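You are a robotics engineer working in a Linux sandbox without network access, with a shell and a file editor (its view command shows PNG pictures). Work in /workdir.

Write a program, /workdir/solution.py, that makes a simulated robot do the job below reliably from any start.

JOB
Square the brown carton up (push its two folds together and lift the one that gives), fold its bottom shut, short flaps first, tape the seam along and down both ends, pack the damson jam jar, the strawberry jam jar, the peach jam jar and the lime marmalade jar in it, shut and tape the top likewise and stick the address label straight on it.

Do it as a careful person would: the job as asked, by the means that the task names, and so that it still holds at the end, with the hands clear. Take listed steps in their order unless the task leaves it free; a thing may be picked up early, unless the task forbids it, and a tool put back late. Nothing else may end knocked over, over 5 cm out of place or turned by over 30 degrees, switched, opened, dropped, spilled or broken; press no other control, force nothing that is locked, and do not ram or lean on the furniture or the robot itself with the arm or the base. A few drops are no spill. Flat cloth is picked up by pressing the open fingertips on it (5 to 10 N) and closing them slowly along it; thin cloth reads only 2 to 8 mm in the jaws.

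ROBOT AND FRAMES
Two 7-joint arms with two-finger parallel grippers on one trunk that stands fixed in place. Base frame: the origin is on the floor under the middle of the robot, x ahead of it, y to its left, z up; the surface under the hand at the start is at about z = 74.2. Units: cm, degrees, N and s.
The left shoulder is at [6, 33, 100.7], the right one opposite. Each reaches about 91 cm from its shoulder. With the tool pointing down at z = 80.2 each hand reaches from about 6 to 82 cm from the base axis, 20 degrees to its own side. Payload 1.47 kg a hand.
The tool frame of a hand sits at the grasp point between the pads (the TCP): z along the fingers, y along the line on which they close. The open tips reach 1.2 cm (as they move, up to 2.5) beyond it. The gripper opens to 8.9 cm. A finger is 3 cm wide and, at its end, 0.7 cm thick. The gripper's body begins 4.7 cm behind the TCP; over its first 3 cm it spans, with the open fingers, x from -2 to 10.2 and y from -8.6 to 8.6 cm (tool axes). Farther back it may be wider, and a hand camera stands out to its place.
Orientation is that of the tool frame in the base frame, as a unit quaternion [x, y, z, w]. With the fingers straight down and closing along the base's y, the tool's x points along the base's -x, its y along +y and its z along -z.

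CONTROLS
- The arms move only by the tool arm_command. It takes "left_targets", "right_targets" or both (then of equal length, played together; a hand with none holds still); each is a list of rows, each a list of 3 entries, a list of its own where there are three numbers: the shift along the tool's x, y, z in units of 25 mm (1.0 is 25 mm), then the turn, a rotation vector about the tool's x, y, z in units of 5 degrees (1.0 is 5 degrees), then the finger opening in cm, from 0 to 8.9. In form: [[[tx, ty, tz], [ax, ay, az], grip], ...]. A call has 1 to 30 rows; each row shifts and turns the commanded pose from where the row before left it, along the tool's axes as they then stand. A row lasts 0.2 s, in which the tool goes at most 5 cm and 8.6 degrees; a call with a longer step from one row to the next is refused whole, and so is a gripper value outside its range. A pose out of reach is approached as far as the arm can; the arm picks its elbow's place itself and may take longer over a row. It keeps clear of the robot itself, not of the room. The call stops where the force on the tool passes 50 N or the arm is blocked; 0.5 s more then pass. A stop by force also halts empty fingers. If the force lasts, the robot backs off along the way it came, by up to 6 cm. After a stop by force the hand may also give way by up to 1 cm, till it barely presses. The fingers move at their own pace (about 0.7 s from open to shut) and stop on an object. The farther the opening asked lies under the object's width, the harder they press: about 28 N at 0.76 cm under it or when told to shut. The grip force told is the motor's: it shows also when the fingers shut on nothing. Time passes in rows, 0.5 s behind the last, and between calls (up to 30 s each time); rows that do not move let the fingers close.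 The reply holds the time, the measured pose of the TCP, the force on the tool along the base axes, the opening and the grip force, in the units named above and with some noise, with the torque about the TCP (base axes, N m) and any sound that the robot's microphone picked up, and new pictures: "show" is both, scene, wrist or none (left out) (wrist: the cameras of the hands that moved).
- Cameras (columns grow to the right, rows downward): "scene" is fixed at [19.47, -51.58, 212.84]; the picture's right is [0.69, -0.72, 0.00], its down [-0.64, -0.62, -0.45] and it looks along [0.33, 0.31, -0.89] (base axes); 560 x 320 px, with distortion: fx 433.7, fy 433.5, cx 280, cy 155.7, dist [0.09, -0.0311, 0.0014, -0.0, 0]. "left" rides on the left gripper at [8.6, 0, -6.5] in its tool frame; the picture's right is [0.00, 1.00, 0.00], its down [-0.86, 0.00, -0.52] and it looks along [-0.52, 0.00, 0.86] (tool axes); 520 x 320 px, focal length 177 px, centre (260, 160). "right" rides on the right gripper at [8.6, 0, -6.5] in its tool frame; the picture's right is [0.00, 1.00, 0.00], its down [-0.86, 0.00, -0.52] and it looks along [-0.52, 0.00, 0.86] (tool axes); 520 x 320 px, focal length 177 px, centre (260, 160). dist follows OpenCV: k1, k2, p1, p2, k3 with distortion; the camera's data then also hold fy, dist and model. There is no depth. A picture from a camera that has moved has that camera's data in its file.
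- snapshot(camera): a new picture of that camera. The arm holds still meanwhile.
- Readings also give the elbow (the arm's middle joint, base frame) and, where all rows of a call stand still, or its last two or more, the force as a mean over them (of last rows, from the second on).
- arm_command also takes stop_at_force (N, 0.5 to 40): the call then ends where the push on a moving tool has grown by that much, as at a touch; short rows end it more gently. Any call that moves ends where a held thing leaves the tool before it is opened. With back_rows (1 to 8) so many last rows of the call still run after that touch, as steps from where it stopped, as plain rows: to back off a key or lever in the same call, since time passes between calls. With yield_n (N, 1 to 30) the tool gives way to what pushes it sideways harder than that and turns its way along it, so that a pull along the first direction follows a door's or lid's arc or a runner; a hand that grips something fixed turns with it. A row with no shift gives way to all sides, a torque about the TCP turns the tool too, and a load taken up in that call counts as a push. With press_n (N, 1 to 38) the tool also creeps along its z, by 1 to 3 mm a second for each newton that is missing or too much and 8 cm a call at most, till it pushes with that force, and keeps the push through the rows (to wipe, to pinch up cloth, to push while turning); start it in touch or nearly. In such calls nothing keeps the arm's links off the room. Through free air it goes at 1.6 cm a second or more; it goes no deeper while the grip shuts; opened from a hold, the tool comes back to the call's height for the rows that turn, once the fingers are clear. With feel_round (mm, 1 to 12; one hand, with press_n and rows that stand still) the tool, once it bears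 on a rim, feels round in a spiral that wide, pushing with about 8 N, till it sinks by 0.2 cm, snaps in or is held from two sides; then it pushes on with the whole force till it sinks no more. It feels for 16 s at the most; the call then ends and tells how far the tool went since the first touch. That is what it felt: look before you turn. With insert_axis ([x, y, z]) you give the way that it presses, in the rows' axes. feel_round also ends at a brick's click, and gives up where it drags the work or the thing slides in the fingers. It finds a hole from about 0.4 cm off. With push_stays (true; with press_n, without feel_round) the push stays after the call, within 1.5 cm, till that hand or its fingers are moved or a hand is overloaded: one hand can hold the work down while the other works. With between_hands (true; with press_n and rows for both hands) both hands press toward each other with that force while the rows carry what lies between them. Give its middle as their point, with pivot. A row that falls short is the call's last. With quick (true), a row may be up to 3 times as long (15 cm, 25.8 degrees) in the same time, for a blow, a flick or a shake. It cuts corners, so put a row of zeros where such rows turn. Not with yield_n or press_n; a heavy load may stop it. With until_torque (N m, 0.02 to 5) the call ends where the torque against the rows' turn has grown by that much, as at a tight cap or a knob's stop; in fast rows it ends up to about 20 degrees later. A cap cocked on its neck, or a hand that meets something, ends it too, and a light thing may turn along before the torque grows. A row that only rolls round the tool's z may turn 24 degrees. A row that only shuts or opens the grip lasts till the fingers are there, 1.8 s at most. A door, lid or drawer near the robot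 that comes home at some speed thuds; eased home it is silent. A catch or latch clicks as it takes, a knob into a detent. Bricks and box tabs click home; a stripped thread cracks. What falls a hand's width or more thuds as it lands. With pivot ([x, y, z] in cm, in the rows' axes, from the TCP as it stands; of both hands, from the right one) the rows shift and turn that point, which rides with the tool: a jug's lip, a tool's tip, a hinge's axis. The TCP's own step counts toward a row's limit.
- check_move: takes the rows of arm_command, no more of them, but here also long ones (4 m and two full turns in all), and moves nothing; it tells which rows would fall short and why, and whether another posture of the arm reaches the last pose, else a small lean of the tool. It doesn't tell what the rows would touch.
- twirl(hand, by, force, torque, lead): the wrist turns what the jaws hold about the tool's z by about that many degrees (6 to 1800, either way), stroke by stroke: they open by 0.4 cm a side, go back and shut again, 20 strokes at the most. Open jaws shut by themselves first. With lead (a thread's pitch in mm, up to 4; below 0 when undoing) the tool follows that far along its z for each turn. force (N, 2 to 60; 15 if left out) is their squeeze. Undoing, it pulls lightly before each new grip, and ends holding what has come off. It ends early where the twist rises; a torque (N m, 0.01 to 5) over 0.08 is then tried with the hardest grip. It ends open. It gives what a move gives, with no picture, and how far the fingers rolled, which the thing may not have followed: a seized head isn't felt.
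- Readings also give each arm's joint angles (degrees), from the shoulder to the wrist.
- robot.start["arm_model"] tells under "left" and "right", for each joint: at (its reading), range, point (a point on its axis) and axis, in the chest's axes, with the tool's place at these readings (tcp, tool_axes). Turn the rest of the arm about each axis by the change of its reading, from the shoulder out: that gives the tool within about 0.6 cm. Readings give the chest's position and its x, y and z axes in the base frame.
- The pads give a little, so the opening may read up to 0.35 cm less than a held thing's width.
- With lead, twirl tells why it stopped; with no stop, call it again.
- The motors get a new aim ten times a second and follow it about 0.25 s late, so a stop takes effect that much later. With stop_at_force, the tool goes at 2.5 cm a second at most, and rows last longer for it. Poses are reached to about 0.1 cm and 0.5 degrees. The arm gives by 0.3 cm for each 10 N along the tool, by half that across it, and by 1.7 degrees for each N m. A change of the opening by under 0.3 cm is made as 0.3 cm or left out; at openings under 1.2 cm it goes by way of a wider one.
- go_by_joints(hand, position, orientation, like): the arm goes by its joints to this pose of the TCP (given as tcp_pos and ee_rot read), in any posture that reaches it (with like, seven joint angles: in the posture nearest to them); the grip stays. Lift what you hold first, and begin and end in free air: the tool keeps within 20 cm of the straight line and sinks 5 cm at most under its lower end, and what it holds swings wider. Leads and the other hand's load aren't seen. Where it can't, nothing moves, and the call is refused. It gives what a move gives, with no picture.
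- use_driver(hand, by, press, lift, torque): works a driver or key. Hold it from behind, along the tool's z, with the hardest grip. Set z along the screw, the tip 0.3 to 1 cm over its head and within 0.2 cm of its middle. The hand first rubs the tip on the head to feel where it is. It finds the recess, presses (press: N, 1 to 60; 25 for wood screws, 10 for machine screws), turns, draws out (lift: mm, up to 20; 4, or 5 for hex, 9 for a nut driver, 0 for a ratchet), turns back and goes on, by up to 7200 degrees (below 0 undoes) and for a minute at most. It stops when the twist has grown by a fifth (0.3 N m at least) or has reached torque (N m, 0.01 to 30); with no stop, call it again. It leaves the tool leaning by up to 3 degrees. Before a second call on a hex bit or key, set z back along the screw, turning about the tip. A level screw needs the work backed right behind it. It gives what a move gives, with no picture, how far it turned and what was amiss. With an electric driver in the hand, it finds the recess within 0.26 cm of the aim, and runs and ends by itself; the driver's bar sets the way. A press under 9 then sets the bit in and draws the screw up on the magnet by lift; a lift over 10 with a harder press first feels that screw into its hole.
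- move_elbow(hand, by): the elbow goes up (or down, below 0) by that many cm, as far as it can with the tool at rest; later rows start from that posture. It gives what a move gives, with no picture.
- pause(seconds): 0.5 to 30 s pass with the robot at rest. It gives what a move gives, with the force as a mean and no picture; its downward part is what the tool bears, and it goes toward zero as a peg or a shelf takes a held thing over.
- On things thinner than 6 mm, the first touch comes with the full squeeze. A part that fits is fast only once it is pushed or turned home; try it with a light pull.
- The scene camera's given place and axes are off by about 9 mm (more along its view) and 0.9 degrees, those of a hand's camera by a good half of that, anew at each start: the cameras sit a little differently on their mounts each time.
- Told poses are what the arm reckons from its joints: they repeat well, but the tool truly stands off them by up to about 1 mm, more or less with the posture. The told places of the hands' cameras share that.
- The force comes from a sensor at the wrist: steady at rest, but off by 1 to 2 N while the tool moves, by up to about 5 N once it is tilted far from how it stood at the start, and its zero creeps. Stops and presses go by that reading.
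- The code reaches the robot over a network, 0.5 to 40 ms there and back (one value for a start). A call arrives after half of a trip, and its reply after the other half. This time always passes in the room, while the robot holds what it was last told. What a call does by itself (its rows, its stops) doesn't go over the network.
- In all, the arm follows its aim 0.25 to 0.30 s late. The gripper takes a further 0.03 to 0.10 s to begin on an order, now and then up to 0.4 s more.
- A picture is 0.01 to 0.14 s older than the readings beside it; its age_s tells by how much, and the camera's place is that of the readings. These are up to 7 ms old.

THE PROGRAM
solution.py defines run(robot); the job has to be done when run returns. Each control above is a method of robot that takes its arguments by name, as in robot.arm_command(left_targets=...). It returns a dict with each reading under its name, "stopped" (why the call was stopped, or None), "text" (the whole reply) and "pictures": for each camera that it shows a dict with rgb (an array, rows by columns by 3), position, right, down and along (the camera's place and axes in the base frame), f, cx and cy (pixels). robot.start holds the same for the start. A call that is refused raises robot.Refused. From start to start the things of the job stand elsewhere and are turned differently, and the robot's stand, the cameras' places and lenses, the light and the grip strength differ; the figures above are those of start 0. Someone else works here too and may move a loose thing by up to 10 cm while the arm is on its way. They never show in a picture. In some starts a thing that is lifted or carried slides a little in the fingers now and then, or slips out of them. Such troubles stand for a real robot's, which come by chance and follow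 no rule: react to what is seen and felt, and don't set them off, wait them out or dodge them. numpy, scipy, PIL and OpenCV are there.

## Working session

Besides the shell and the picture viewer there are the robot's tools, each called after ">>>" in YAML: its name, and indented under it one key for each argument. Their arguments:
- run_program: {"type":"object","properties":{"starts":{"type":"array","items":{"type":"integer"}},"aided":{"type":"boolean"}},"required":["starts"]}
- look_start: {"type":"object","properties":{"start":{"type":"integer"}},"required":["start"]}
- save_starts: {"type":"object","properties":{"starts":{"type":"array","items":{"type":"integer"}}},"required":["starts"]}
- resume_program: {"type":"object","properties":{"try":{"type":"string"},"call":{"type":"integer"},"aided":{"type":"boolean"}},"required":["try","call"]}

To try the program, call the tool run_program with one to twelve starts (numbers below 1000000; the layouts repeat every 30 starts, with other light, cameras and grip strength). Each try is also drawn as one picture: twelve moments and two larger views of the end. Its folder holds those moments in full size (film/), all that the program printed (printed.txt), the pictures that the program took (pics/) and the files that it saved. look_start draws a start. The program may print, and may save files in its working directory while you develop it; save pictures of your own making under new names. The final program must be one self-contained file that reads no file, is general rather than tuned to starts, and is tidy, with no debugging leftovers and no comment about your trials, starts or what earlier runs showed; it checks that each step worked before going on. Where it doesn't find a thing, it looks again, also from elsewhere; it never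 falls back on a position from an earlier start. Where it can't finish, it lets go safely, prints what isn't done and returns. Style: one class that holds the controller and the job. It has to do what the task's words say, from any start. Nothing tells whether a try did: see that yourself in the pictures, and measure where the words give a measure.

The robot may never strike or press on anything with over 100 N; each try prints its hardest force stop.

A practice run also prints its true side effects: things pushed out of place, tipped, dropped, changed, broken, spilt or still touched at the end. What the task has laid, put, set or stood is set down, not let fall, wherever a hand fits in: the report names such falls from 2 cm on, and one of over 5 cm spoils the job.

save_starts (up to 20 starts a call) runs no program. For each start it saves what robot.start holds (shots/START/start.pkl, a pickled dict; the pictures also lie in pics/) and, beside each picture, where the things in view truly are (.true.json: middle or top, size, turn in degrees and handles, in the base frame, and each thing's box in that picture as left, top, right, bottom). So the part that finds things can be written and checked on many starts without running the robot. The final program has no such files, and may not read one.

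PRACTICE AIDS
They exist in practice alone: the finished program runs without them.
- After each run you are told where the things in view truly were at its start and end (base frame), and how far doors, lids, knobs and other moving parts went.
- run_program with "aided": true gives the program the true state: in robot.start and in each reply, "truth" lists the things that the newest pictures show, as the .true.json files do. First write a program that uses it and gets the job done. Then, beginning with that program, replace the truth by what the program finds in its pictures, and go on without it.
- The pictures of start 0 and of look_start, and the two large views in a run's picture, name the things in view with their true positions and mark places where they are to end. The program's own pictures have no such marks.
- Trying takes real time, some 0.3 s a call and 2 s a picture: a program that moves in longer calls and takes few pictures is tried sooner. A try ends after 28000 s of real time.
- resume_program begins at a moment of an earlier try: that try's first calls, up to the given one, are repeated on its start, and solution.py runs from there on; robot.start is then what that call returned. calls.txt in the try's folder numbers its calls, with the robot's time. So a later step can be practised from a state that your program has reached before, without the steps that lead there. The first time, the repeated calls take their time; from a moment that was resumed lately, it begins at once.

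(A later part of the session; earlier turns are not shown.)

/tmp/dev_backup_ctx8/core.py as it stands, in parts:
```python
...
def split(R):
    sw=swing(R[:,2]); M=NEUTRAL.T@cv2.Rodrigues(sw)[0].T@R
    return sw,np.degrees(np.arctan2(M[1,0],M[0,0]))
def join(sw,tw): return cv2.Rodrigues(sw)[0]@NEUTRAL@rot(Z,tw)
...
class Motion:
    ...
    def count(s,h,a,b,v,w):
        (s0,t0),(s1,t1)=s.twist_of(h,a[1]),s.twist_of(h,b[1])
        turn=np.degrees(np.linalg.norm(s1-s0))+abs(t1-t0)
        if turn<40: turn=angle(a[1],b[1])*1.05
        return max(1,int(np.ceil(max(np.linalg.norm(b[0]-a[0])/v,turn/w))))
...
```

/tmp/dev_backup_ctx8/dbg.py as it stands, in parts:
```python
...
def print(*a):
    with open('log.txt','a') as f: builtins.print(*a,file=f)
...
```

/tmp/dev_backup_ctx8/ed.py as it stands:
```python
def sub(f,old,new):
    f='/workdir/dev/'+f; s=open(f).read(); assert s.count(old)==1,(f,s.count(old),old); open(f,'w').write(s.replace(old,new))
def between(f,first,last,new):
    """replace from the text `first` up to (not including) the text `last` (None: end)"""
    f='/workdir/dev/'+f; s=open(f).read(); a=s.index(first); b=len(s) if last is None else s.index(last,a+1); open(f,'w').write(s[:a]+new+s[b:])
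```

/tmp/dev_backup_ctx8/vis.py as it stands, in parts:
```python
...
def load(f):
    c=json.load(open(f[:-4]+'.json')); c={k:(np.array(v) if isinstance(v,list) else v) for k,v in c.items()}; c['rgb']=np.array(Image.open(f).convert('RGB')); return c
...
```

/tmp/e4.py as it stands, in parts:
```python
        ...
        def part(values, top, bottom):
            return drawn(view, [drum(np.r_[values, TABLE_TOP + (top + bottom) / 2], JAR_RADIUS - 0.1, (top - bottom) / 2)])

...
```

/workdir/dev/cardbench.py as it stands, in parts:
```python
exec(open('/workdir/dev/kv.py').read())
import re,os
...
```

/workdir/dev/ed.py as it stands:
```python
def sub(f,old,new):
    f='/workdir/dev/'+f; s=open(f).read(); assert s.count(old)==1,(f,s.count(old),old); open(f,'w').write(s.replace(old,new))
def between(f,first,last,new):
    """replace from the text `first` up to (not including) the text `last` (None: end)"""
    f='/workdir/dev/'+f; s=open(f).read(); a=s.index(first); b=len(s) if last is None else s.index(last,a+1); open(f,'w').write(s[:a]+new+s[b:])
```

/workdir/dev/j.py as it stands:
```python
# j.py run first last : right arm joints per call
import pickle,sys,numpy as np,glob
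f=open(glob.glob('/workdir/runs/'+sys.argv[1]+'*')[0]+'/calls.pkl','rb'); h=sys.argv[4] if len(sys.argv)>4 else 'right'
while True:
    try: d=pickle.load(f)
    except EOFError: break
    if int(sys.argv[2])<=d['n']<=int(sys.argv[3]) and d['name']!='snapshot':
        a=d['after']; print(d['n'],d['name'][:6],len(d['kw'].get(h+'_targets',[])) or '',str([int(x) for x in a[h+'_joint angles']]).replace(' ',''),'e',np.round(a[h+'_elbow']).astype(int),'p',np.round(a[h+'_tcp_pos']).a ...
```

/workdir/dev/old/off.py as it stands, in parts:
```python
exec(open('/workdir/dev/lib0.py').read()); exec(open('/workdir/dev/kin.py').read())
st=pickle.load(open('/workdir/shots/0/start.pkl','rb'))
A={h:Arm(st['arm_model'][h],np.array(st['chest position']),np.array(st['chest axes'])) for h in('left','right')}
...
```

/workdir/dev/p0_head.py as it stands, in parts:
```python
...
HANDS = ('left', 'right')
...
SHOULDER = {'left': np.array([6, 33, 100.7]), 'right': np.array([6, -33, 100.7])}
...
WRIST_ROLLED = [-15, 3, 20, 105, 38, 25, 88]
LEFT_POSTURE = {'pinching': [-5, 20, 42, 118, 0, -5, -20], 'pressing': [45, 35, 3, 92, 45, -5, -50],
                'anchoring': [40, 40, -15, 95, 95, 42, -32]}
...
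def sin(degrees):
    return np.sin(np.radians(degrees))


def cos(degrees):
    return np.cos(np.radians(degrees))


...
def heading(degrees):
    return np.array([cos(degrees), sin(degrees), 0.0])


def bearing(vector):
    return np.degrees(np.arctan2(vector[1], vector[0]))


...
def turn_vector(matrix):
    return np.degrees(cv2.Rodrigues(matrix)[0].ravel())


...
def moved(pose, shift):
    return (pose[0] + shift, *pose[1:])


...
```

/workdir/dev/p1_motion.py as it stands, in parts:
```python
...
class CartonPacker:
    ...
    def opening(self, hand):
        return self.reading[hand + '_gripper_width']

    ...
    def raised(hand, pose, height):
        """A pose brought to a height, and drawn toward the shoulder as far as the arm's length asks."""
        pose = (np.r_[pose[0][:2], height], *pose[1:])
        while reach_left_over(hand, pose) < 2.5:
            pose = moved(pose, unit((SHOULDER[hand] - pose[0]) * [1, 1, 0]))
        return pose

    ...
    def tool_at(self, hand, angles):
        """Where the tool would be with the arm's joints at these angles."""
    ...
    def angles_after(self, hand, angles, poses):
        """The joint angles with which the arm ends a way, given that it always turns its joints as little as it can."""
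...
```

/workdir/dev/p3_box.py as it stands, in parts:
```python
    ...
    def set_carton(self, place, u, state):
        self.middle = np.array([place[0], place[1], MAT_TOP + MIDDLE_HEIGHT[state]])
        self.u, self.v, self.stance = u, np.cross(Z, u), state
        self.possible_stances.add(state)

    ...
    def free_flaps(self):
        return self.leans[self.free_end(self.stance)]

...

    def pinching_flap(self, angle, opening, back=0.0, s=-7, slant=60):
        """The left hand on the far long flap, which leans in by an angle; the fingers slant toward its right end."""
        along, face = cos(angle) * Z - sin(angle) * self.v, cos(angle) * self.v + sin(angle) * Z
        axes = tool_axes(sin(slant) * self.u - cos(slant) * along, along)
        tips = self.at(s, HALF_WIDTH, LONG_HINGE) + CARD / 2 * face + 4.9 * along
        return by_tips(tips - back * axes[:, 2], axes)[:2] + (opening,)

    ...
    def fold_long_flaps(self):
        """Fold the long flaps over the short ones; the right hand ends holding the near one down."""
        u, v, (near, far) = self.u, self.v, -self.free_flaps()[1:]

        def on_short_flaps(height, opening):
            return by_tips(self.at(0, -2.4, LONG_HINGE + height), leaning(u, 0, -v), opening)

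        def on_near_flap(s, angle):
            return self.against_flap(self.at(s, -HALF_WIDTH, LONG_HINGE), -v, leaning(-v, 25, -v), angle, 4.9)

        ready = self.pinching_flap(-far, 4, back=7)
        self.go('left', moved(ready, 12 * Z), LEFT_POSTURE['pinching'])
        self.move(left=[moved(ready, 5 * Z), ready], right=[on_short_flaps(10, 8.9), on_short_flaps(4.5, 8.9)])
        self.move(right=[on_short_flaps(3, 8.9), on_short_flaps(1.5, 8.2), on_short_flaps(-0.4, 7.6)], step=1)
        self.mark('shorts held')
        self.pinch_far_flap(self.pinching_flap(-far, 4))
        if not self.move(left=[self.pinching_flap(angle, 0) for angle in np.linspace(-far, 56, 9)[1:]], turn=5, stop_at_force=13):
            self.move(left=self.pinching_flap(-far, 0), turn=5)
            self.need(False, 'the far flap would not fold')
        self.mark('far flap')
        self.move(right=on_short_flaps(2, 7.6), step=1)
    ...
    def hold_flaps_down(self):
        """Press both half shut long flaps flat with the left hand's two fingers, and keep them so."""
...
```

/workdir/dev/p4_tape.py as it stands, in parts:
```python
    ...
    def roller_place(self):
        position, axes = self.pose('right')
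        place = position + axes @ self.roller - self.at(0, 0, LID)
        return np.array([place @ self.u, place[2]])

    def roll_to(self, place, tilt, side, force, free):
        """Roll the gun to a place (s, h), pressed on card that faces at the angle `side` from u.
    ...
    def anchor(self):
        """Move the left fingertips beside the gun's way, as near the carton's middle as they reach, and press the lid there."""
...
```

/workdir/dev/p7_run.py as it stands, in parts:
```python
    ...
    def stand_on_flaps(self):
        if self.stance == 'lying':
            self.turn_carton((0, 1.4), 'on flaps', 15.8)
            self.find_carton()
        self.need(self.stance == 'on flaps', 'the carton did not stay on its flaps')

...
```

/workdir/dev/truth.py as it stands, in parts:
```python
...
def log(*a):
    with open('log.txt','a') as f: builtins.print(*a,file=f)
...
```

View /workdir/v/a.png

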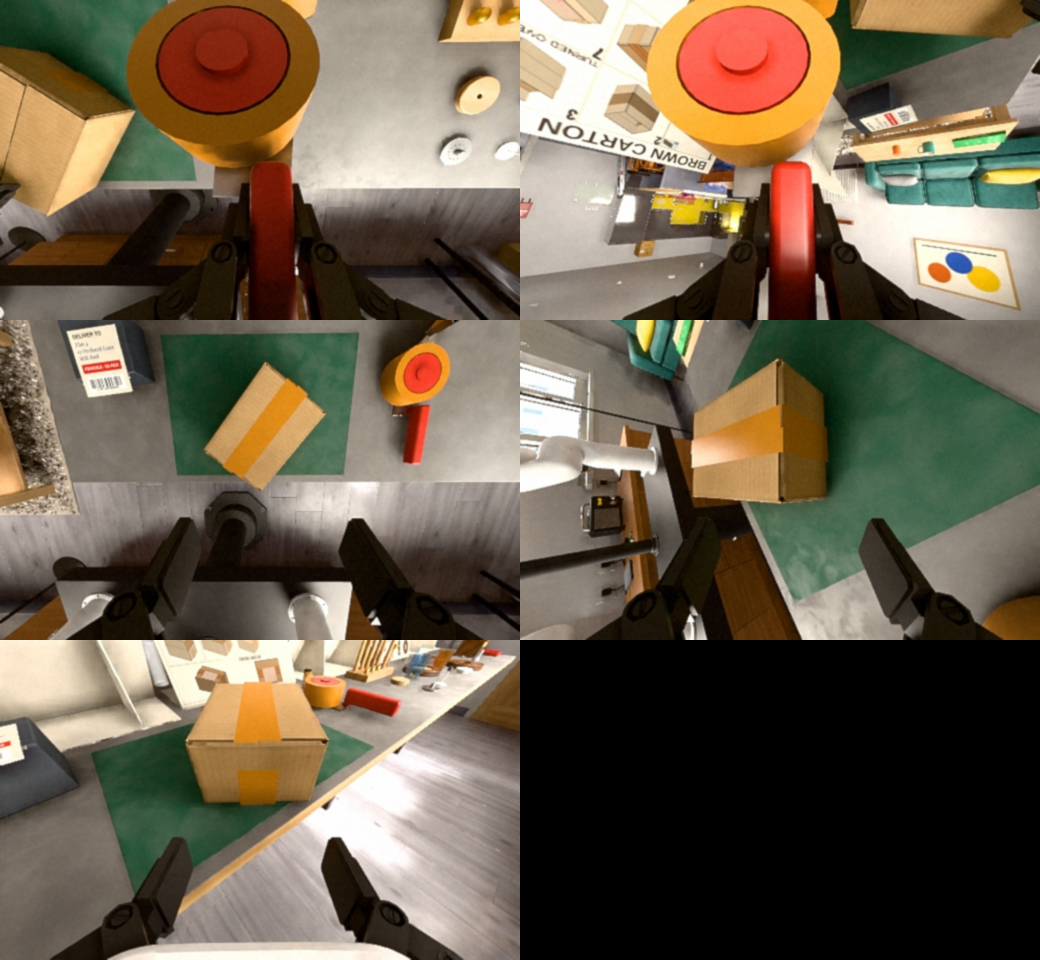

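```bash
cd /workdir; cat > dev/wall.py <<'E'
import glob,re,sys
for R in sorted(glob.glob('/workdir/runs/'+sys.argv[1])):
    L=open(R+'/log.txt').read().split('\n'); cur=[]; sag=''
    for l in L:
        if 'gun in hand' in l: sag=l.split('[')[1].split()[0]
        m=re.match(r'(\d+) roll (\S+) (\S+) (\d+) (\d+) f=(\S+),(\S+) at \[(\S+),(\S+)\].*LF\S+(.*)',l)
        if m and int(m[5])>90: cur.append((m[5],float(m[6]),float(m[7]),m[8],m[9],m[10]))
        if ' tilted ' in l:
            print(R[14:],sag[:4],'edge',' '.join('%.0f%s'%((c[1]**2+c[2]**2)**.5,'r'*c[5].count('rip')) for c in cur if c[0]!='180'),'| wall s',cur[5][3],' '.join('%.1f%s%s'%(-c[1],'r'*c[5].count('rip'),'S'*c[5].count('snap')) for c in cur if c[0]=='180')); cur=[]
E
python3 dev/wall.py '07[45]*'
```

```text
074_start121 43.6 edge 4 3 4 3r | wall s -11.9 1.3 4.2 4.3r 4.6r 4.5 3.2 4.2 7.3 9.9 10.7 11.4
074_start121 43.8 edge 5 2 3 3 | wall s -11.8 1.7 4.0r 5.0r 4.3r 4.1rS 3.8 3.1 4.4 8.0 8.8 8.7
074_start123 43.8 edge 3 1 1 3 | wall s -11.7 2.6 5.3r 5.3r 6.0r 6.2 4.7 4.8 7.3 10.2 12.5 12.7
074_start123 42.4 edge 4 3 3 7 3r | wall s -11.8 2.5 4.9 5.6r 6.1 6.1rrS 5.0r 4.2 6.3 9.8 10.8 11.0
074_start125 45.3 edge 5 2 2 4 | wall s -11.7 2.8 4.8r 5.3r 5.6r 5.3 4.5 5.1 5.9 10.0 11.5 11.4
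074_start125 45.2 edge 5 3 4 3 | wall s -11.7 3.3 5.2r 5.3r 5.7r 5.5rS 4.2 3.6 5.3 8.3 9.1 8.6
074_start135 42.3 edge 0 0 0 1 | wall s -11.5 2.0 4.4r 4.4r 4.2r 5.0 4.0 3.0 6.0 9.1 10.0 11.9
074_start135 42.7 edge 1 0 1 4 | wall s -11.6 2.4r 4.3 4.3r 4.4 4.6rrS 2.9 3.4r 3.7 8.2 9.2 8.9
074_start41 43.3 edge 6 6 2 0 5 | wall s -11.8 6.2 2.3r 6.1 6.2r 6.2r 5.9 5.1 5.5 7.4 12.1 13.0 13.2
074_start41 42.7 edge 6 5 1 0 3 | wall s -12.0 2.7 4.5r 5.5r 5.1r 5.2rS 4.4 3.7 4.3 8.6 9.6 10.8
074_start46 42.8 edge 6 3 0 0 1 | wall s -11.8 2.3 5.3r 5.3r 6.0r 6.0 5.1 5.6 8.1 9.3 11.9 12.4
074_start46 43.8 edge 6 3 0 0 3 | wall s -11.8 1.9 5.0r 5.4r 5.5r 5.8rS 4.5 4.7 5.7 10.8 11.5 11.4
075_start152 45.4 edge 6 5 6 4r | wall s -11.9 3.2 4.2 5.3r 4.6r 5.0 4.1 3.8 8.0 10.6 11.6 11.9
075_start152 46.2 edge 6 2 4 2r | wall s -11.9 1.9 3.8 3.3r 4.0r 3.7rS 2.4 2.8 4.2 10.3 10.1 9.7
075_start154 48.3 edge 3 1 1 2 | wall s -11.6 2.1 5.3r 5.5r 6.0r 6.4 4.4 4.6 7.2 10.8 12.2 13.2
075_start154 51.0 edge 7 4 2 1 3 | wall s -11.7 2.1 6.3r 6.4r 7.0r 6.8rS 6.2 5.6 9.2 14.1 13.9 15.5
075_start157 45.8 edge 2 1 1 0 | wall s -11.6 2.4 5.5r 5.9r 6.1r 6.1 5.6 5.1 7.9 9.6 11.4 12.2
075_start157 46.7 edge 6 5 8 1 2 | wall s -11.6 2.0 5.2r 5.6r 5.9r 5.5rS 4.8 5.1 7.4 12.6 13.3 12.5
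075_start158 47.2 edge 6 3 1 1 4 | wall s -11.8 3.0 6.7r 6.9r 6.7r 6.5 5.9 5.5 9.2 12.6 13.0 13.8
075_start158 46.7 edge 6 4 1 2 6 | wall s -11.9 3.9 6.0r 6.5r 6.5r 6.3rS 5.9 5.9 9.3 12.2 13.1 13.8
075_start160 48.4 edge 6 4 4 3r | wall s -11.7 2.8 5.2 5.1r 5.7r 5.4 4.4 4.0 8.0 9.8 11.1 12.1
075_start160 47.7 edge 5 5 4 2 | wall s -11.6 3.0 5.1r 5.8r 6.0r 5.7rS 5.0 4.9 8.3 11.0 12.3 13.2
075_start162 44.4 edge 7 4 1 0 2 | wall s -11.9 2.6 4.7r 5.3r 5.2r 5.4 4.5 3.7 7.3 9.8 11.5 12.4
075_start162 47.6 edge 4 1 1 3 | wall s -11.8 2.0 2.8 2.9 2.9 3.5 1.4 1.9 3.5S
075_start162 43.6 edge 4 3 2 3 | wall s -11.9 2.8r 4.0 3.7 3.8r 4.4rS 3.0 3.7 3.9 7.7 9.0 7.8
075_start164 48.4 edge 7 5 2 1 3 | wall s -11.7 2.5r 5.1 4.9r 5.6r 5.6 4.6 4.7 7.3 11.1 10.8 12.2
075_start164 46.8 edge 6 2 4 3 | wall s -11.7 1.9 3.5 3.9r 3.9 3.4rrS 2.3 2.9r 4.0 8.4 9.4 10.1
075_start167 47.6 edge 4 2 2 3 | wall s -11.6 2.8 5.9r 5.9r 5.8r 6.7 5.9 5.6 9.8 12.6 14.0 14.2
075_start167 47.8 edge 6 5 7 2 4 | wall s -11.6 2.2 5.3r 6.4r 6.2r 6.1rS 4.7 5.4 8.4 12.6 13.1 13.0
075_start168 42.3 edge 4 1 0 3 | wall s -11.9 2.9r 4.5 4.6r 4.0r 3.9 3.4 3.3 5.8 7.5 11.6 11.7
075_start168 42.6 edge 4 3 3 5 | wall s -11.8 3.0r 4.8 4.5r 4.6r 5.0rS 3.8 3.3 4.9 9.3 9.5 9.9
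075_start169 44.9 edge 3 0 0 3 | wall s -11.8 1.4r 4.7 5.5r 5.1r 4.9 4.3 4.5 6.5 9.9 10.6 11.0
075_start169 44.8 edge 7 4 1 2 3 | wall s -11.7 1.9 5.5r 5.4r 5.8r 6.3rS 5.4 4.7 7.6 10.6 11.1 13.4
075_start178 49.1 edge 6 3 1 1 2 | wall s -12.0 0.6 4.2r 5.4r 5.4r 5.2 4.7 4.1 8.1 10.9 12.5 12.0
```

```bash
cd /workdir; cat > /tmp/e.py <<'E'
exec(open('dev/ed.py').read())
between('p4_tape.py',"        face = np.array([cos(side), sin(side)])\n        for station","    def roll_round","""        face, asked = np.array([cos(side), sin(side)]), force
        for station, tilt in stations:
            for _ in range(4):
                place = np.where(abs(face) > 0.5, self.roller_place(), station)
                push = self.roll_to(place, tilt, side, asked, free) @ face
                if (place - self.roller_place()) @ face < 0.15:
                    asked = np.clip(asked + 0.6 * (force - push), force, 1.6 * force)
                if push > 0.65 * force:
                    break
        return push > 0.4 * force

""")
E
python3 /tmp/e.py; sed -n 1,25p dev/study17.py; for R in runs/07[45]*; do echo -n "${R:5} "; grep -E " (shorts held|far flap|hold|anchored) L" $R/log.txt | awk '{for(i=1;i<=NF;i++) if($i ~ /^\[-?[0-9]+,/){printf "%s ",$i; break}}' | cut -c1-215; echo; done | grep -v '^$'
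```

```text
exec(open('/workdir/dev/study16.py').read().split("for R in sorted")[0])
def sim_move(**kw):
    way=kw['right']; way=way if isinstance(way,list) else [way]; q=np.array(b.reading['right_joint angles'])
    for pose in b.path({'right':way},4.5,kw.get('turn',8.4),1,False)['right'][1:]:
        q=b.angles_after('right',q,[pose]); TR.append(q)
    setq(q)
def setq(q):
    p,R=b.tool_at('right',q); b.reading.update({'right_joint angles':list(q),'right_tcp_pos':p,'right_ee_rot':Rotation.from_matrix(R).as_quat()})
b.move=sim_move; b.go_by_joints=lambda h,pose,like:setq(like)
if __name__=='__main__':
  for R in sorted(glob.glob('/workdir/runs/07[13]*'))[1::2]:
    run=R.split('/')[-1]; C={c['n']:c for c in calls(run) if c['name']!='snapshot'}; S=states(run); L=open(R+'/log.txt').read().split('\n')
    for i,l in enumerate(L):
        if 'down near wall' in l:
            n0=int([k for k in L[:i] if 'gun in hand' in k][-2].split()[0]); b.__dict__.update(S[n0+1]); b.reading=dict(st,**C[n0-1]['after']); b.aim['right']=(*b.pose('right'),0); TR=[]
            b.move(right=[b.gun_aside(),b.holding_gun(*WAY[0])],turn=6); q0=np.array(b.reading['right_joint angles']); t=time.time(); b.set_elbow_for_pass(); t=time.time()-t; q1=np.array(b.reading['right_joint angles']); TR=[]
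            b.move(right=[b.holding_gun(*p) for p in WAY],turn=5); m=metrics([(np.radians(q),9) for q in TR])
            print(run[3:],b.stance[:2],js(np.radians(q0)),js(np.radians(q1)),js(np.radians(TR[-1])),show(m),'%.1f'%t)
  for q in [] and ([47,-36,-24,122,150,-33,-33],[8,-20,40,121,141,-28,11],[34,-16,21,122,127,-36,22],[-68,20,147,126,107,-58,39],[56,14,19,152,63,-61,102],[-11,-52,13,149,37,29,92],[-31,-47,86,141,155,2,30]):
    setq(np.array(q,float)); TR=[]; b.bend_toward('right',WRIST_ROLLED); q1=TR[-1]; b.move(right=b.gun_aside()[:2]); m=metrics([(np.radians(q),9) for q in TR]); q2=TR[-1]; b.move(right=b.over_gun()[:2])
    P=np.array([b.tool_at('right',q)[0] for q in TR]); print(q,js(np.radians(q1)),js(np.radians(q2)),js(np.radians(TR[-1])),show(m),P.min(0),P.max(0))
074_start121 [53,8,-12,113,153,0,-150] [111,73,-74,96,156,-3,-139] [46,33,6,83,139,-17,-137] [0,74,76,52,143,-34,-142] [-41,48,74,139,5,-29,-26] [43,50,19,108,49,-68,-87] [21,39,38,110,55,-31,-61] [-14,62,64,101,44,-3,-31] 
074_start123 [50,9,-9,110,150,0,-149] [109,74,-73,94,154,-3,-137] [44,35,10,81,135,-18,-134] [2,75,76,48,143,-35,-143] [-30,43,61,132,-14,-27,-3] [63,51,-4,102,55,-53,-78] [31,40,28,101,63,-24,-67] [-3,58,53,91,52,5,-32] 
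074_start125 [59,10,-16,110,153,0,-151] [110,73,-73,93,154,-4,-138] [47,35,7,79,142,-17,-140] [6,78,81,41,140,-40,-147] [-33,50,71,132,4,-26,-25] [51,52,13,99,52,-61,-88] [68,39,-18,91,119,-1,-103] [34,44,0,87,100,34,-48] 
074_start135 [13,20,28,121,1,-19,-13] [93,58,-47,101,46,-25,-51] [56,36,-6,94,44,-1,-38] [29,49,11,72,73,29,-26] [-24,53,66,119,3,-17,-29] [60,55,-1,94,47,-49,-80] [45,43,11,90,65,-10,-67] [22,55,20,73,73,28,-36] 
074_start41 [-4,22,47,123,11,-19,-27] [73,48,-21,99,53,-38,-76] [64,36,-17,92,69,4,-58] [39,47,-10,73,88,40,-28] [-32,51,69,126,3,-20,-28] [51,53,7,99,46,-56,-83] [57,40,-9,89,110,-2,-100] [29,50,1,77,90,36,-41] 
074_start46 [45,10,-3,110,141,1,-139] [107,74,-73,93,153,-2,-137] [40,37,15,78,134,-19,-136] [25,39,11,86,85,28,-36] [-34,52,72,131,6,-24,-30] [48,52,13,102,47,-61,-86] [28,41,31,101,61,-23,-68] [0,57,49,87,55,10,-34] 
075_start152 [10,13,25,130,-12,-22,3] [92,50,-41,109,53,-32,-60] [55,30,-3,102,58,-6,-51] [30,40,5,84,85,32,-35] [-35,51,71,131,4,-23,-29] [47,52,14,102,47,-62,-87] [28,40,30,102,58,-23,-65] [-1,57,50,88,55,9,-35] 
075_start154 [56,9,-16,111,153,0,-151] [108,74,-73,94,153,-4,-137] [45,34,7,82,137,-17,-135] [-2,71,74,57,143,-30,-137] [-36,49,72,135,6,-29,-26] [48,52,15,101,53,-64,-89] [30,40,29,103,60,-27,-63] [-9,61,60,95,46,0,-30] 
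075_start156 
075_start157 [47,8,-5,112,146,1,-146] [110,73,-74,96,157,-2,-140] [45,33,8,84,134,-16,-132] [1,73,74,51,147,-33,-145] [-36,54,73,130,6,-20,-32] [47,52,15,103,45,-62,-86] [24,42,36,102,59,-24,-70] [1,56,47,88,58,11,-36] 
075_start158 [-11,21,59,128,29,-24,-40] [51,45,11,99,55,-55,-95] [33,39,29,80,111,-23,-120] [42,41,-12,83,94,39,-34] [-34,53,72,130,6,-23,-31] [49,52,12,100,48,-60,-87] [30,42,30,99,62,-24,-69] [2,56,46,85,58,12,-36] 
075_start160 [154,-10,-111,140,18,-27,-24] [48,3,-9,142,2,-25,-1] [110,60,-61,118,58,-21,-46] [65,26,-12,107,83,-9,-67] [-13,69,81,78,119,-25,-112] [-41,49,75,139,6,-28,-28] [43,51,19,107,49,-68,-88] [20,39,38,110,54,-30,-61] [-
075_start162 [55,8,-15,112,155,0,-153] [109,73,-73,96,153,-4,-136] [45,33,7,84,134,-17,-131] [0,75,78,50,141,-35,-142] [-38,51,73,135,4,-26,-25] [46,52,17,103,50,-65,-88] [26,40,33,104,59,-27,-64] [-9,61,60,95,47,0,-32] [48,34,1
075_start164 [-19,9,67,139,33,-28,-34] [40,43,26,106,57,-68,-98] [26,31,35,102,85,-27,-85] [8,33,30,99,93,17,-48] [-41,44,73,142,4,-32,-22] [43,51,21,107,51,-70,-88] [20,39,39,111,56,-33,-60] [-17,63,66,104,39,-6,-27] 
075_start167 [-7,19,54,128,27,-23,-36] [57,44,3,98,58,-52,-92] [34,41,27,76,118,-23,-126] [41,41,-12,82,94,39,-34] [-33,54,71,127,4,-20,-28] [51,53,9,99,48,-58,-86] [64,40,-15,90,107,0,-94] [37,48,-6,81,97,40,-42] 
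075_start168 [5,25,38,117,0,-16,-18] [88,55,-42,99,42,-28,-53] [52,38,0,92,35,0,-34] [21,48,23,75,63,28,-25] [-27,56,69,121,3,-15,-29] [58,54,2,95,48,-52,-83] [37,44,24,88,77,-16,-86] [27,54,14,73,79,30,-37] 
075_start169 [1,19,35,124,5,-20,-16] [83,54,-39,99,58,-29,-67] [61,36,-19,93,65,2,-52] [35,45,-9,77,90,37,-30] [-34,56,70,119,5,-13,-33] [50,54,1,96,45,-51,-81] [31,43,19,94,56,-13,-64] [12,55,26,74,67,26,-34] 
075_start178 [3,30,42,111,3,-13,-24] [86,59,-45,94,36,-24,-45] [47,41,2,85,26,1,-29] [17,51,29,74,56,26,-22] 
```

```bash
cd /workdir; sed -n 1,22p dev/study16.py | cut -c1-260; for r in 075_start154 075_start152; do python3 dev/j.py $r 88 112 left | grep -A3 go_by | tail -5; done;  python3 dev/j.py 075_start154 365 400 left | grep -A3 go_by | tail -9
```

```text
exec(open('/workdir/dev/study11.py').read().split("if __name__=='__main__':\n  for stance")[0])
import time
WAY=((14.6,4,3),(13.6,-6,3),(11.6,-6,3),(11.6,0,3),(9.3,1.2,18),(2.5,1.2,18),(0,1.2,24),(-8.8,1.2,48),(-11.6,0,54),(-11.6,-6.8,54))
def states(run):
    f=open('/workdir/runs/'+run+'/states.pkl','rb'); S={}
    while True:
        try: n,d=pickle.load(f); S[n]=d
        except EOFError: return S
for R in sorted(glob.glob('/workdir/runs/07[13]*')):
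    run=R.split('/')[-1]; C={c['n']:c for c in calls(run) if c['name']!='snapshot'}; S=states(run); L=open(R+'/log.txt').read().split('\n')
    for i,l in enumerate(L):
        if 'down near wall' in l:
            n1=int(l.split()[0]); n0=int([k for k in L[:i] if 'gun in hand' in k][-1].split()[0]); b.__dict__.update(S[n0+1]); b.reading=dict(st,**C[n0-1]['after']); b.aim['right']=(*b.pose('right'),0)
            t=time.time(); q=b.angles_after('right',np.array(b.reading['right_joint angles']),b.path({'right':[b.holding_gun(*p) for p in WAY]},3,6,1,True)['right'])
            print(run[3:],b.stance[:2],'d%.0f b%.0f r%.0f g%.1f'%(np.linalg.norm((b.middle-SH)[:2]),bearing(b.middle-SH),bearing(b.u)-bearing(b.middle-SH),-turn_vector(b.gun_axes)[1]),'sim',js(np.radians(q)),'real',js(np.radians(C[n1]['after']['right_joint ang
93 go_by_  [-7,-29,1,119,0,90,-6] e [ -4  32 129] p [ 38  36 112] F [0 0 0] 
95 go_by_  [20,-3,20,125,27,-2,-26] e [  8  30 130] p [ 55  -4 112] F [ 0 -1  1] 
96 arm_co 20 [57,9,-16,111,154,0,-152] e [ 13  26 129] p [ 55  -4 100] F [0 0 1] 
97 arm_co  [56,9,-16,111,153,0,-151] e [ 13  26 129] p [ 55  -4 100] F [0 0 1] 
98 arm_co 4 [56,22,-16,100,146,3,-140] e [ 16  21 126] p [59 -8 97] F [0 0 1] 
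91 go_by_  [-8,-29,2,118,0,90,-6] e [ -4  31 129] p [ 38  36 112] F [0 0 0] 
93 go_by_  [-51,12,88,120,-38,0,24] e [ 14  35 129] p [ 55  -6 112] F [-1 -2  2] 
94 arm_co 21 [10,13,25,130,-12,-22,3] e [ 17  29 128] p [ 55  -7 100] F [-1 -2  2] 
95 arm_co  [10,13,25,130,-12,-22,3] e [ 17  29 128] p [ 55  -7 100] F [-1 -2  2] 
96 arm_co 4 [21,26,18,118,-4,-22,-5] e [ 22  25 125] p [ 59 -11  97] F [-1 -2  2] 
370 arm_co  [-7,-29,1,119,0,90,-6] e [ -4  32 129] p [ 38  36 112] F [-1  0  0] 
372 arm_co  [-7,-29,1,119,0,90,-6] e [ -4  32 129] p [ 38  36 112] F [-1  0  0] 
373 arm_co  [-7,-29,1,119,0,90,-6] e [ -4  32 129] p [ 38  36 112] F [-1  0  0] 
--
395 go_by_  [-8,-29,1,118,1,90,-6] e [ -4  31 129] p [ 38  36 112] F [-1  0  0] 
397 go_by_  [-51,32,90,132,15,-13,-19] e [ 20  42 125] p [ 57   0 104] F [-1  0  1] 
398 arm_co 20 [-36,49,72,135,6,-29,-26] e [ 28  43 119] p [57  0 92] F [ 0 -1  1] 
399 arm_co  [-36,49,72,135,6,-29,-26] e [ 28  43 119] p [57  0 92] F [0 0 1] 
400 arm_co 4 [-21,55,63,121,7,-28,-28] e [ 32  38 115] p [61 -6 89] F [0 0 1] 
```

```bash
cd /workdir; cat > dev/sim.py <<'E'
exec(open('/workdir/dev/kv.py').read())
st=pickle.load(open('/workdir/shots/0/start.pkl','rb'))
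LO=np.array([-175,-116,-175,-3,-175,-95,-175]); HI=np.array([175,118,175,163,175,178,175])
def js(q): return str([int(x) for x in q]).replace(' ','')
class Rb: start=st
class Sim(CartonPacker):
    def __init__(s,hands=HANDS):
        super().__init__(Rb); s.TR={h:[] for h in HANDS}; s.hands=hands; s.log=[]; s.jitter=0
        for h in HANDS: s.setq(h,[-7,-29,1,119,0,90,-6] if h=='left' else [-3,-13,0,102,0,90,-4])
    def setq(s,h,q):
        p,R=s.tool_at(h,q); s.reading.update({h+'_joint angles':np.array(q,float),h+'_tcp_pos':p,h+'_ee_rot':Rotation.from_matrix(R).as_quat()}); s.aim[h]=(p,R,s.aim[h][2])
    def move(s,left=None,right=None,step=4.5,turn=8.4,rows=1,hold=0,on=False,must=True,**o):
        ways={h:w if isinstance(w,list) else [w] for h,w in zip(HANDS,(left,right)) if w is not None}
        for h,path in s.path(ways,min(step*2,3),5,1,False).items():
            if h in s.hands:
                q=s.reading[h+'_joint angles']
                for pose in path[1:]: q=s.angles_after(h,q,[pose]); s.TR[h].append(q)
                s.setq(h,q)
            s.aim[h]=(*s.aim[h][:2],path[-1][2]); s.reading[h+'_gripper_width']=path[-1][2]
        return True
    def go_by_joints(s,h,pose,like):
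        if h not in s.hands: return
        like=np.array(like,float)+s.jitter*np.array([1,0,-1,0,0,0,0]); p,R=s.tool_at(h,like); s.setq(h,like)
        s.setq(h,s.angles_after(h,like,s.path({h:[pose]},3,5,1,False)[h][1:])); s.log.append(js(s.reading[h+'_joint angles']))
    def need(s,*a): pass
    def bear(s,*a,**k): return True
    def call(s,*a,**k): pass
    def mark(s,tag,*v):
        if tag in s.tags: s.log.append(js(s.reading[s.hands[0]+'_joint angles']))
    tags=()
    def worst(s,h):
        T=np.array(s.TR[h]); m=np.minimum(T-LO,HI-T); m[:,3]=HI[3]-T[:,3]+10; i=np.unravel_index(m.argmin(),m.shape); return int(m.min()),i[1]+1,int(abs(np.diff(T,axis=0)).max()),int(T[:,3].min())
PLACES=[(60.25,-16.8),(62,-19),(56,-22),(64,-30),(58,-26),(66,-20),(68,-15),(54,-18),(61,-12)]
def place(b,m,stance): b.set_carton(m,heading(bearing(np.r_[m,0]-SHOULDER['right'])-54.5),stance)
E
cat > /tmp/a.py <<'E'
exec(open('dev/sim.py').read())
import types
src=open('dev/p3_box.py').read()
for z,like in ((106,[-45,35,85,128,10,-13,-22]),):
  LEFT_POSTURE['pinching']=like
  for stance,leans in (('on flaps',[55,0,0]),('upright',[55,-33,-28])):
    for m in PLACES:
      out=[]
      for jit in (-25,0,25):
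        b=Sim(['left']); b.jitter=jit; b.tags=('shorts held','far flap','hold'); place(b,m,stance); b.free_flaps()[:]=leans
        go=b.go; b.go=lambda h,pose,l,go=go:go(h,(np.r_[pose[0][:2],z],*pose[1:]) if l is like else pose,l)
        b.fold_long_flaps(); b.hold_flaps_down(); b.anchor(); out.append(b.worst('left'))
        if jit==0: L=b.log+[js(b.reading['left_joint angles'])]
      print(stance[:2],m,*L,*[str(list(map(int,o))).replace(' ','') for o in out])
E
python3 /tmp/a.py; grep -h "carton fit upright" runs/07[1345]*/log.txt | awk -F'[][]' '{split($2,a," "); if(a[5]>40 && a[5]<70) printf "(%d,%d) ",a[1],a[2]}' | tr ' ' '\n' | sort -u | tr '\n' ' '
```

```text
on (60.25, -16.8) [-91,6,135,137,30,-15,-30] [78,6,-49,141,-22,-26,20] [115,69,-77,127,2,-20,10] [60,23,-19,120,-4,-12,13] [-20,56,64,104,-10,1,26] [32,4,108,98] [31,4,142,104] [32,4,101,98]
on (62, -19) [-40,6,80,131,14,-13,-20] [-15,14,58,134,17,-24,-26] [52,41,8,105,56,-56,-91] [38,34,16,86,121,-17,-121] [12,79,79,25,145,-49,-153] [21,7,27,25] [21,7,27,25] [21,7,27,24]
on (56, -22) [-80,4,131,135,40,-15,-37] [-83,-11,114,141,-33,-24,35] [-59,-72,98,125,-11,-17,26] [-111,-25,155,117,-15,-11,25] [-194,-57,244,103,-18,1,34] [-74,3,29,103] [-74,3,53,103] [30,6,39,63]
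on (64, -30) [3,23,41,107,9,-5,-27] [4,30,41,110,7,-13,-29] [83,58,-40,93,39,-26,-52] [50,42,0,84,33,3,-34] [21,48,20,72,59,35,-20] [60,2,7,72] [59,2,7,72] [59,2,7,72]
on (58, -26) [-10,9,57,126,18,-12,-24] [-1,17,49,129,18,-22,-28] [66,44,-3,100,58,-49,-88] [39,40,23,76,123,-22,-130] [-23,71,102,89,119,-37,-85] [19,7,70,20] [19,7,70,20] [18,7,64,19]
on (66, -20) [-17,13,56,122,13,-10,-25] [-10,21,50,125,13,-20,-28] [63,45,-11,100,53,-43,-81] [69,37,-27,94,80,7,-64] [44,47,-23,73,92,48,-25] [47,4,21,73] [47,4,18,73] [47,4,14,73]
on (68, -15) [-31,12,66,126,12,-11,-24] [-19,19,55,129,13,-21,-28] [52,42,-1,104,52,-49,-85] [62,33,-21,98,80,3,-68] [38,43,-20,79,91,46,-28] [43,4,40,79] [43,4,37,79] [43,4,31,79]
on (54, -18) [-123,8,180,139,62,-18,-51] [-111,2,162,148,25,-28,-17] [-69,-50,131,117,78,-33,-72] [-99,-26,153,102,135,-10,-114] [-195,-58,258,89,123,-20,-106] [-91,3,19,89] [-86,3,20,88] [4,3,17,109]
on (61, -12) [-117,9,159,141,35,-15,-32] [-95,1,128,147,1,-26,-1] [-63,-68,101,132,6,-20,8] [-115,-20,155,125,1,-14,9] [-209,-55,246,111,-23,-1,38] [-78,3,14,111] [-77,3,19,111] [-77,3,19,111]
up (60.25, -16.8) [-63,32,100,136,13,-10,-15] [-42,49,75,140,5,-30,-26] [42,51,22,106,49,-70,-89] [23,38,35,110,55,-30,-59] [-12,56,61,100,44,0,-25] [24,6,16,95] [24,6,17,95] [25,6,19,95]
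up (62, -19) [-53,34,91,129,12,-7,-18] [-38,51,73,133,5,-24,-28] [46,52,15,102,48,-63,-88] [63,38,-15,92,125,-2,-111] [26,42,7,87,89,31,-41] [30,6,25,81] [31,6,26,81] [32,6,30,85]
up (56, -22) [-56,30,99,136,14,-11,-15] [-35,48,74,139,6,-31,-25] [49,52,20,103,52,-69,-90] [31,39,33,108,58,-30,-61] [-6,56,60,99,46,0,-26] [25,6,15,92] [25,6,15,92] [26,6,17,92]
up (64, -30) [-20,42,68,101,9,5,-23] [-17,59,65,105,3,-6,-32] [71,62,-22,86,45,-36,-67] [45,49,6,83,37,-3,-42] [15,56,31,72,52,28,-24] [52,2,8,72] [51,2,8,72] [51,2,8,72]
up (58, -26) [-40,34,85,124,12,-6,-19] [-28,52,70,127,5,-22,-28] [56,53,8,97,50,-58,-87] [36,43,28,95,68,-21,-74] [15,51,34,81,62,18,-30] [20,7,45,25] [36,6,30,81] [37,6,29,80]
up (66, -20) [-42,37,81,118,10,-1,-21] [-33,55,69,122,4,-16,-30] [51,54,3,96,47,-53,-84] [45,42,4,85,100,-7,-98] [24,51,7,73,78,34,-31] [40,6,19,73] [41,6,17,73] [41,6,14,73]
up (68, -15) [-51,37,85,122,10,-2,-20] [-40,54,71,126,4,-18,-30] [43,52,9,100,45,-58,-85] [48,40,-4,88,113,-3,-107] [19,48,9,79,80,33,-35] [36,6,26,79] [36,6,23,79] [37,6,19,79]
up (54, -18) [-76,29,118,146,17,-16,-11] [-40,43,77,150,6,-40,-19] [45,51,27,109,55,-77,-90] [21,39,45,116,58,-41,-59] [-18,60,71,113,39,-14,-23] [16,6,7,106] [17,6,7,106] [18,6,8,106]
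up (61, -12) [-76,32,109,142,13,-11,-14] [-50,48,78,146,5,-32,-25] [35,50,26,112,49,-75,-89] [13,38,44,116,54,-36,-59] [-22,57,67,108,43,-5,-27] [19,6,11,105] [19,6,12,105] [20,6,13,105]
(59,-14) (59,-16) (59,-21) (59,-22) (60,-16) (60,-17) (60,-19) (60,-21) (60,-22) (60,-26) (61,-18) (61,-19) (61,-20) (61,-21) (61,-22) (61,-26) (63,-20) (67,-19) 
```

```bash
cd /workdir; python3 - <<'E'
exec(open('/workdir/dev/ed.py').read())
between('sim.py',"        like=np.array(like,float)+s.jitter","    def need","""        like=np.array(like,float); s.setq(h,like); q=s.angles_after(h,like,s.path({h:[pose]},3,5,1,False)[h][1:]); M=[q]
        def miss(a):
            p,R=s.tool_at(h,a); return np.r_[pose[0]-p,turn_vector(pose[1]@R.T)]
        for sign in (1,-1):
            a=q; d=None; part=[]
            for _ in range(28):
                n=np.linalg.svd(approx_fprime(a,miss,0.01))[2][-1]; n=n*(sign*np.sign(n[np.abs(n).argmax()]) if d is None else np.sign(n@d)); d=n; a=s.angles_after(h,a+7*n,[pose]); part.append(a)
            M=M+part if sign==1 else part[::-1]+M
        i=int(np.argmin([np.linalg.norm(a-like) for a in M])); s.setq(h,M[int(np.clip(i+s.jitter//7,0,len(M)-1))]); s.log.append(js(s.reading[h+'_joint angles']))
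""")
sub('sim.py',"PLACES=[(60.25,-16.8),(62,-19),(56,-22),(64,-30),(58,-26),(66,-20),(68,-15),(54,-18),(61,-12)]","PLACES=[(59,-14),(60.25,-16.8),(61,-20),(60,-26),(64,-30),(67,-19)]")
E
cat > /tmp/a.py <<'E'
exec(open('dev/sim.py').read())
z=float(sys.argv[1]); like=eval(sys.argv[2])
LEFT_POSTURE['pinching']=like
for stance,leans in (('on flaps',[55,0,0]),('upright',[55,-33,-28]))[:int(sys.argv[3])]:
    for m in PLACES:
      out=[]
      for jit in (-21,0,21):
        b=Sim(['left']); b.jitter=jit; b.tags=('shorts held','far flap','hold'); place(b,m,stance); b.free_flaps()[:]=leans
        go=b.go; b.go=lambda h,pose,l,go=go:go(h,(np.r_[pose[0][:2],z],*pose[1:]) if l is like else pose,l)
        b.fold_long_flaps(); b.hold_flaps_down(); b.anchor(); out.append(b.worst('left'))
        if jit==0: L=b.log+[js(b.reading['left_joint angles'])]
      print(stance[:2],m,*L,*[str(list(map(int,o))).replace(' ','') for o in out])
E
(python3 /tmp/a.py 106 "[-60,45,90,125,10,-10,-25]" 2 > /tmp/o1 & python3 /tmp/a.py 106 "[-45,35,85,128,10,-13,-22]" 1 > /tmp/o2; wait); cat /tmp/o1 /tmp/o2
```

```text
on (59, -14) [-70,14,123,134,70,-24,-69] [-47,13,95,144,38,-31,-39] [36,41,31,113,56,-72,-96] [20,27,40,111,77,-29,-75] [-17,40,61,107,62,3,-31] [25,6,25,92] [22,6,21,93] [18,6,11,94]
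on (60.25, -16.8) [-78,6,124,135,40,-15,-39] [-18,6,58,141,11,-25,-14] [47,40,16,109,57,-62,-92] [52,27,2,101,100,-13,-91] [-8,74,86,64,125,-36,-127] [31,4,129,105] [31,4,31,64] [28,6,17,64]
on (61, -20) [-39,6,81,131,17,-13,-22] [-14,14,58,134,19,-24,-28] [52,42,10,104,56,-57,-92] [40,34,16,87,119,-18,-119] [10,78,80,29,144,-47,-151] [21,5,24,29] [23,7,24,29] [26,7,23,31]
on (60, -26) [-6,12,52,123,18,-11,-27] [-1,20,48,125,17,-20,-30] [69,45,-9,99,56,-44,-85] [87,43,-44,93,89,14,-64] [58,49,-36,75,100,53,-24] [46,4,8,75] [47,4,37,75] [16,7,31,15]
on (64, -30) [2,24,42,108,0,-5,-19] [5,29,38,110,0,-13,-20] [86,59,-46,95,32,-24,-42] [46,42,2,85,23,2,-27] [15,50,30,73,49,31,-16] [55,2,8,75] [58,2,7,73] [61,2,8,71]
on (67, -19) [-18,14,57,122,15,-10,-27] [-12,22,51,125,14,-19,-30] [61,45,-10,100,52,-44,-82] [67,37,-27,94,80,7,-64] [42,47,-23,73,91,49,-24] [47,4,7,73] [47,4,19,73] [-5,6,83,-80]
up (59, -14) [-75,31,111,143,16,-13,-15] [-47,48,78,147,7,-35,-25] [38,51,27,111,50,-76,-89] [15,39,46,116,56,-38,-60] [-21,58,68,109,44,-7,-27] [21,6,13,105] [18,6,10,105] [15,6,8,105]
up (60.25, -16.8) [-63,32,101,136,15,-10,-17] [-42,50,76,140,7,-30,-28] [41,52,23,106,49,-70,-90] [22,39,36,110,56,-30,-60] [-12,56,60,100,46,0,-27] [28,6,26,93] [24,6,16,95] [20,6,11,96]
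up (61, -20) [-52,33,92,129,14,-7,-19] [-36,52,73,133,6,-25,-29] [46,52,16,102,49,-64,-89] [65,39,-17,92,124,-1,-109] [30,42,2,87,92,33,-41] [35,6,52,94] [30,6,24,82] [26,6,16,84]
up (60, -26) [-36,35,81,119,13,-3,-21] [-27,54,70,123,6,-19,-30] [57,54,5,95,49,-54,-86] [73,44,-24,89,102,4,-84] [47,51,-18,74,97,44,-33] [46,6,8,76] [40,6,32,74] [23,7,34,32]
up (64, -30) [-21,43,69,101,4,5,-19] [-18,59,64,105,-1,-6,-27] [74,63,-27,87,44,-34,-62] [44,49,7,84,31,-4,-37] [12,58,36,73,46,25,-21] [50,2,8,75] [51,2,8,73] [52,2,8,71]
up (67, -19) [-43,37,81,117,12,-1,-22] [-34,55,70,121,5,-16,-32] [49,54,4,96,46,-54,-84] [43,43,5,85,99,-7,-98] [24,51,7,72,78,34,-31] [46,6,8,74] [40,6,17,72] [3,7,40,-1]
on (59, -14) [-62,17,118,133,72,-27,-73] [-43,19,95,142,45,-34,-49] [32,43,35,112,55,-74,-98] [14,31,48,110,76,-33,-78] [-15,39,59,106,66,5,-33] [23,6,31,92] [20,6,14,93] [16,6,15,84]
on (60.25, -16.8) [-75,7,122,134,43,-15,-42] [-23,8,65,141,15,-25,-19] [45,41,18,109,56,-63,-93] [47,26,7,103,91,-14,-83] [-7,70,77,62,140,-33,-136] [31,4,80,64] [30,5,32,62] [27,6,15,64]
on (61, -20) [-39,6,81,131,15,-13,-20] [-13,14,57,134,18,-24,-26] [53,42,9,104,56,-56,-92] [40,34,16,86,120,-18,-120] [11,78,79,29,144,-47,-151] [21,5,24,29] [23,7,24,29] [25,7,23,30]
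on (60, -26) [-6,12,52,123,16,-11,-25] [0,19,47,126,15,-20,-28] [71,45,-12,99,56,-43,-84] [85,42,-42,93,88,13,-64] [57,49,-34,75,99,52,-24] [46,4,7,75] [46,4,32,75] [15,7,35,3]
on (64, -30) [3,24,42,108,4,-5,-22] [5,30,39,110,2,-13,-24] [85,59,-44,94,35,-25,-46] [48,42,1,85,28,2,-30] [17,49,26,72,53,32,-18] [55,2,8,74] [58,2,7,72] [62,2,8,71]
on (67, -19) [-18,14,56,122,13,-10,-25] [-11,21,50,125,12,-19,-28] [63,45,-12,101,52,-43,-81] [66,36,-25,94,78,6,-64] [41,47,-21,72,90,48,-25] [47,4,7,73] [47,4,16,72] [-1145,1,664,96]
```

```bash
cd /workdir; cat > /tmp/e.py <<'E'
exec(open('dev/ed.py').read())
sub('p3_box.py',"""        ready = self.pinching_flap(-far, 4, back=7)
        self.go('left', moved(ready, 12 * Z), LEFT_POSTURE['pinching'])
        self.move(left=[moved(ready, 5 * Z), ready], right""","""        ready = self.pinching_flap(-far, 4, back=4)
        self.go('left', self.raised('left', ready, 106), LEFT_POSTURE['pinching'])
        self.move(left=[moved(ready, 5 * Z), ready], right""")
sub('p0_head.py',"'pinching': [-5, 20, 42, 118, 0, -5, -20]","'pinching': [-25, 25, 65, 125, 15, -10, -24]")
E
python3 /tmp/e.py; python3 /tmp/a.py 106 "[-25, 25, 65, 125, 15, -10, -24]" 2
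```

```text
on (59, -14) [-56,9,108,130,68,-21,-66] [-28,23,79,137,43,-36,-50] [31,44,37,112,54,-75,-99] [11,33,52,110,76,-35,-79] [-15,38,59,106,67,5,-34] [23,6,23,92] [19,6,9,93] [16,6,14,84]
on (60.25, -16.8) [-38,3,79,132,16,-14,-17] [-9,16,54,134,25,-28,-31] [45,41,18,109,56,-63,-93] [47,26,8,103,91,-15,-83] [-7,70,77,62,141,-33,-136] [32,6,21,64] [29,5,32,62] [28,6,12,64]
on (61, -20) [-6,8,48,126,20,-12,-24] [0,19,44,129,19,-25,-28] [57,41,4,105,57,-54,-89] [41,34,14,85,124,-17,-123] [11,77,76,29,148,-47,-152] [10,5,57,27] [22,5,24,29] [25,7,23,30]
on (60, -26) [8,14,37,117,16,-9,-25] [9,24,38,120,14,-21,-27] [75,46,-18,100,57,-41,-80] [79,38,-32,94,82,8,-63] [53,47,-27,75,95,49,-25] [51,4,7,75] [52,4,18,75] [-73,6,225,-40]
on (64, -30) [11,27,34,101,4,-3,-22] [11,34,34,104,2,-12,-24] [85,59,-44,94,34,-25,-45] [47,42,1,85,27,2,-29] [17,49,27,72,52,32,-17] [55,2,8,74] [58,2,7,72] [62,2,8,71]
on (67, -19) [-4,16,42,116,14,-9,-26] [-1,26,41,119,12,-20,-28] [65,45,-15,101,52,-41,-78] [63,36,-21,94,75,4,-63] [39,46,-17,73,88,46,-24] [50,4,7,73] [52,4,11,73] [46,6,22,73]
up (59, -14) [-66,29,103,138,17,-13,-15] [-39,50,73,142,6,-36,-26] [38,51,27,111,51,-76,-89] [15,39,45,116,56,-38,-60] [-21,58,68,109,44,-7,-27] [22,6,13,105] [18,6,10,105] [15,6,8,105]
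up (60.25, -16.8) [-54,31,93,131,16,-10,-18] [-35,52,71,135,7,-30,-28] [41,51,22,106,49,-70,-90] [23,38,36,110,55,-30,-60] [-12,56,60,100,45,0,-26] [28,6,27,93] [24,6,17,95] [20,6,11,96]
up (61, -20) [-43,32,85,124,16,-7,-20] [-30,54,69,127,7,-25,-30] [46,52,16,102,49,-64,-89] [65,39,-17,92,124,-1,-109] [30,42,3,87,91,32,-41] [35,6,41,93] [30,6,24,82] [26,6,16,84]
up (60, -26) [-28,35,75,114,15,-3,-22] [-21,56,66,118,6,-19,-31] [57,54,5,95,49,-54,-86] [74,45,-26,89,103,5,-83] [48,52,-20,74,98,45,-32] [45,6,8,76] [40,6,34,74] [25,7,31,35]
up (64, -30) [-12,42,62,95,12,7,-24] [-11,61,62,99,7,-6,-35] [69,61,-19,85,46,-37,-70] [46,49,5,82,41,-3,-46] [17,55,27,72,57,29,-26] [50,2,8,74] [52,2,8,72] [51,6,10,70]
up (67, -19) [-34,37,74,112,14,0,-23] [-28,57,67,116,6,-16,-33] [49,54,5,96,46,-54,-84] [45,42,3,86,98,-6,-96] [25,51,4,72,80,36,-31] [46,6,8,74] [40,6,18,72] [14,7,95,20]
```

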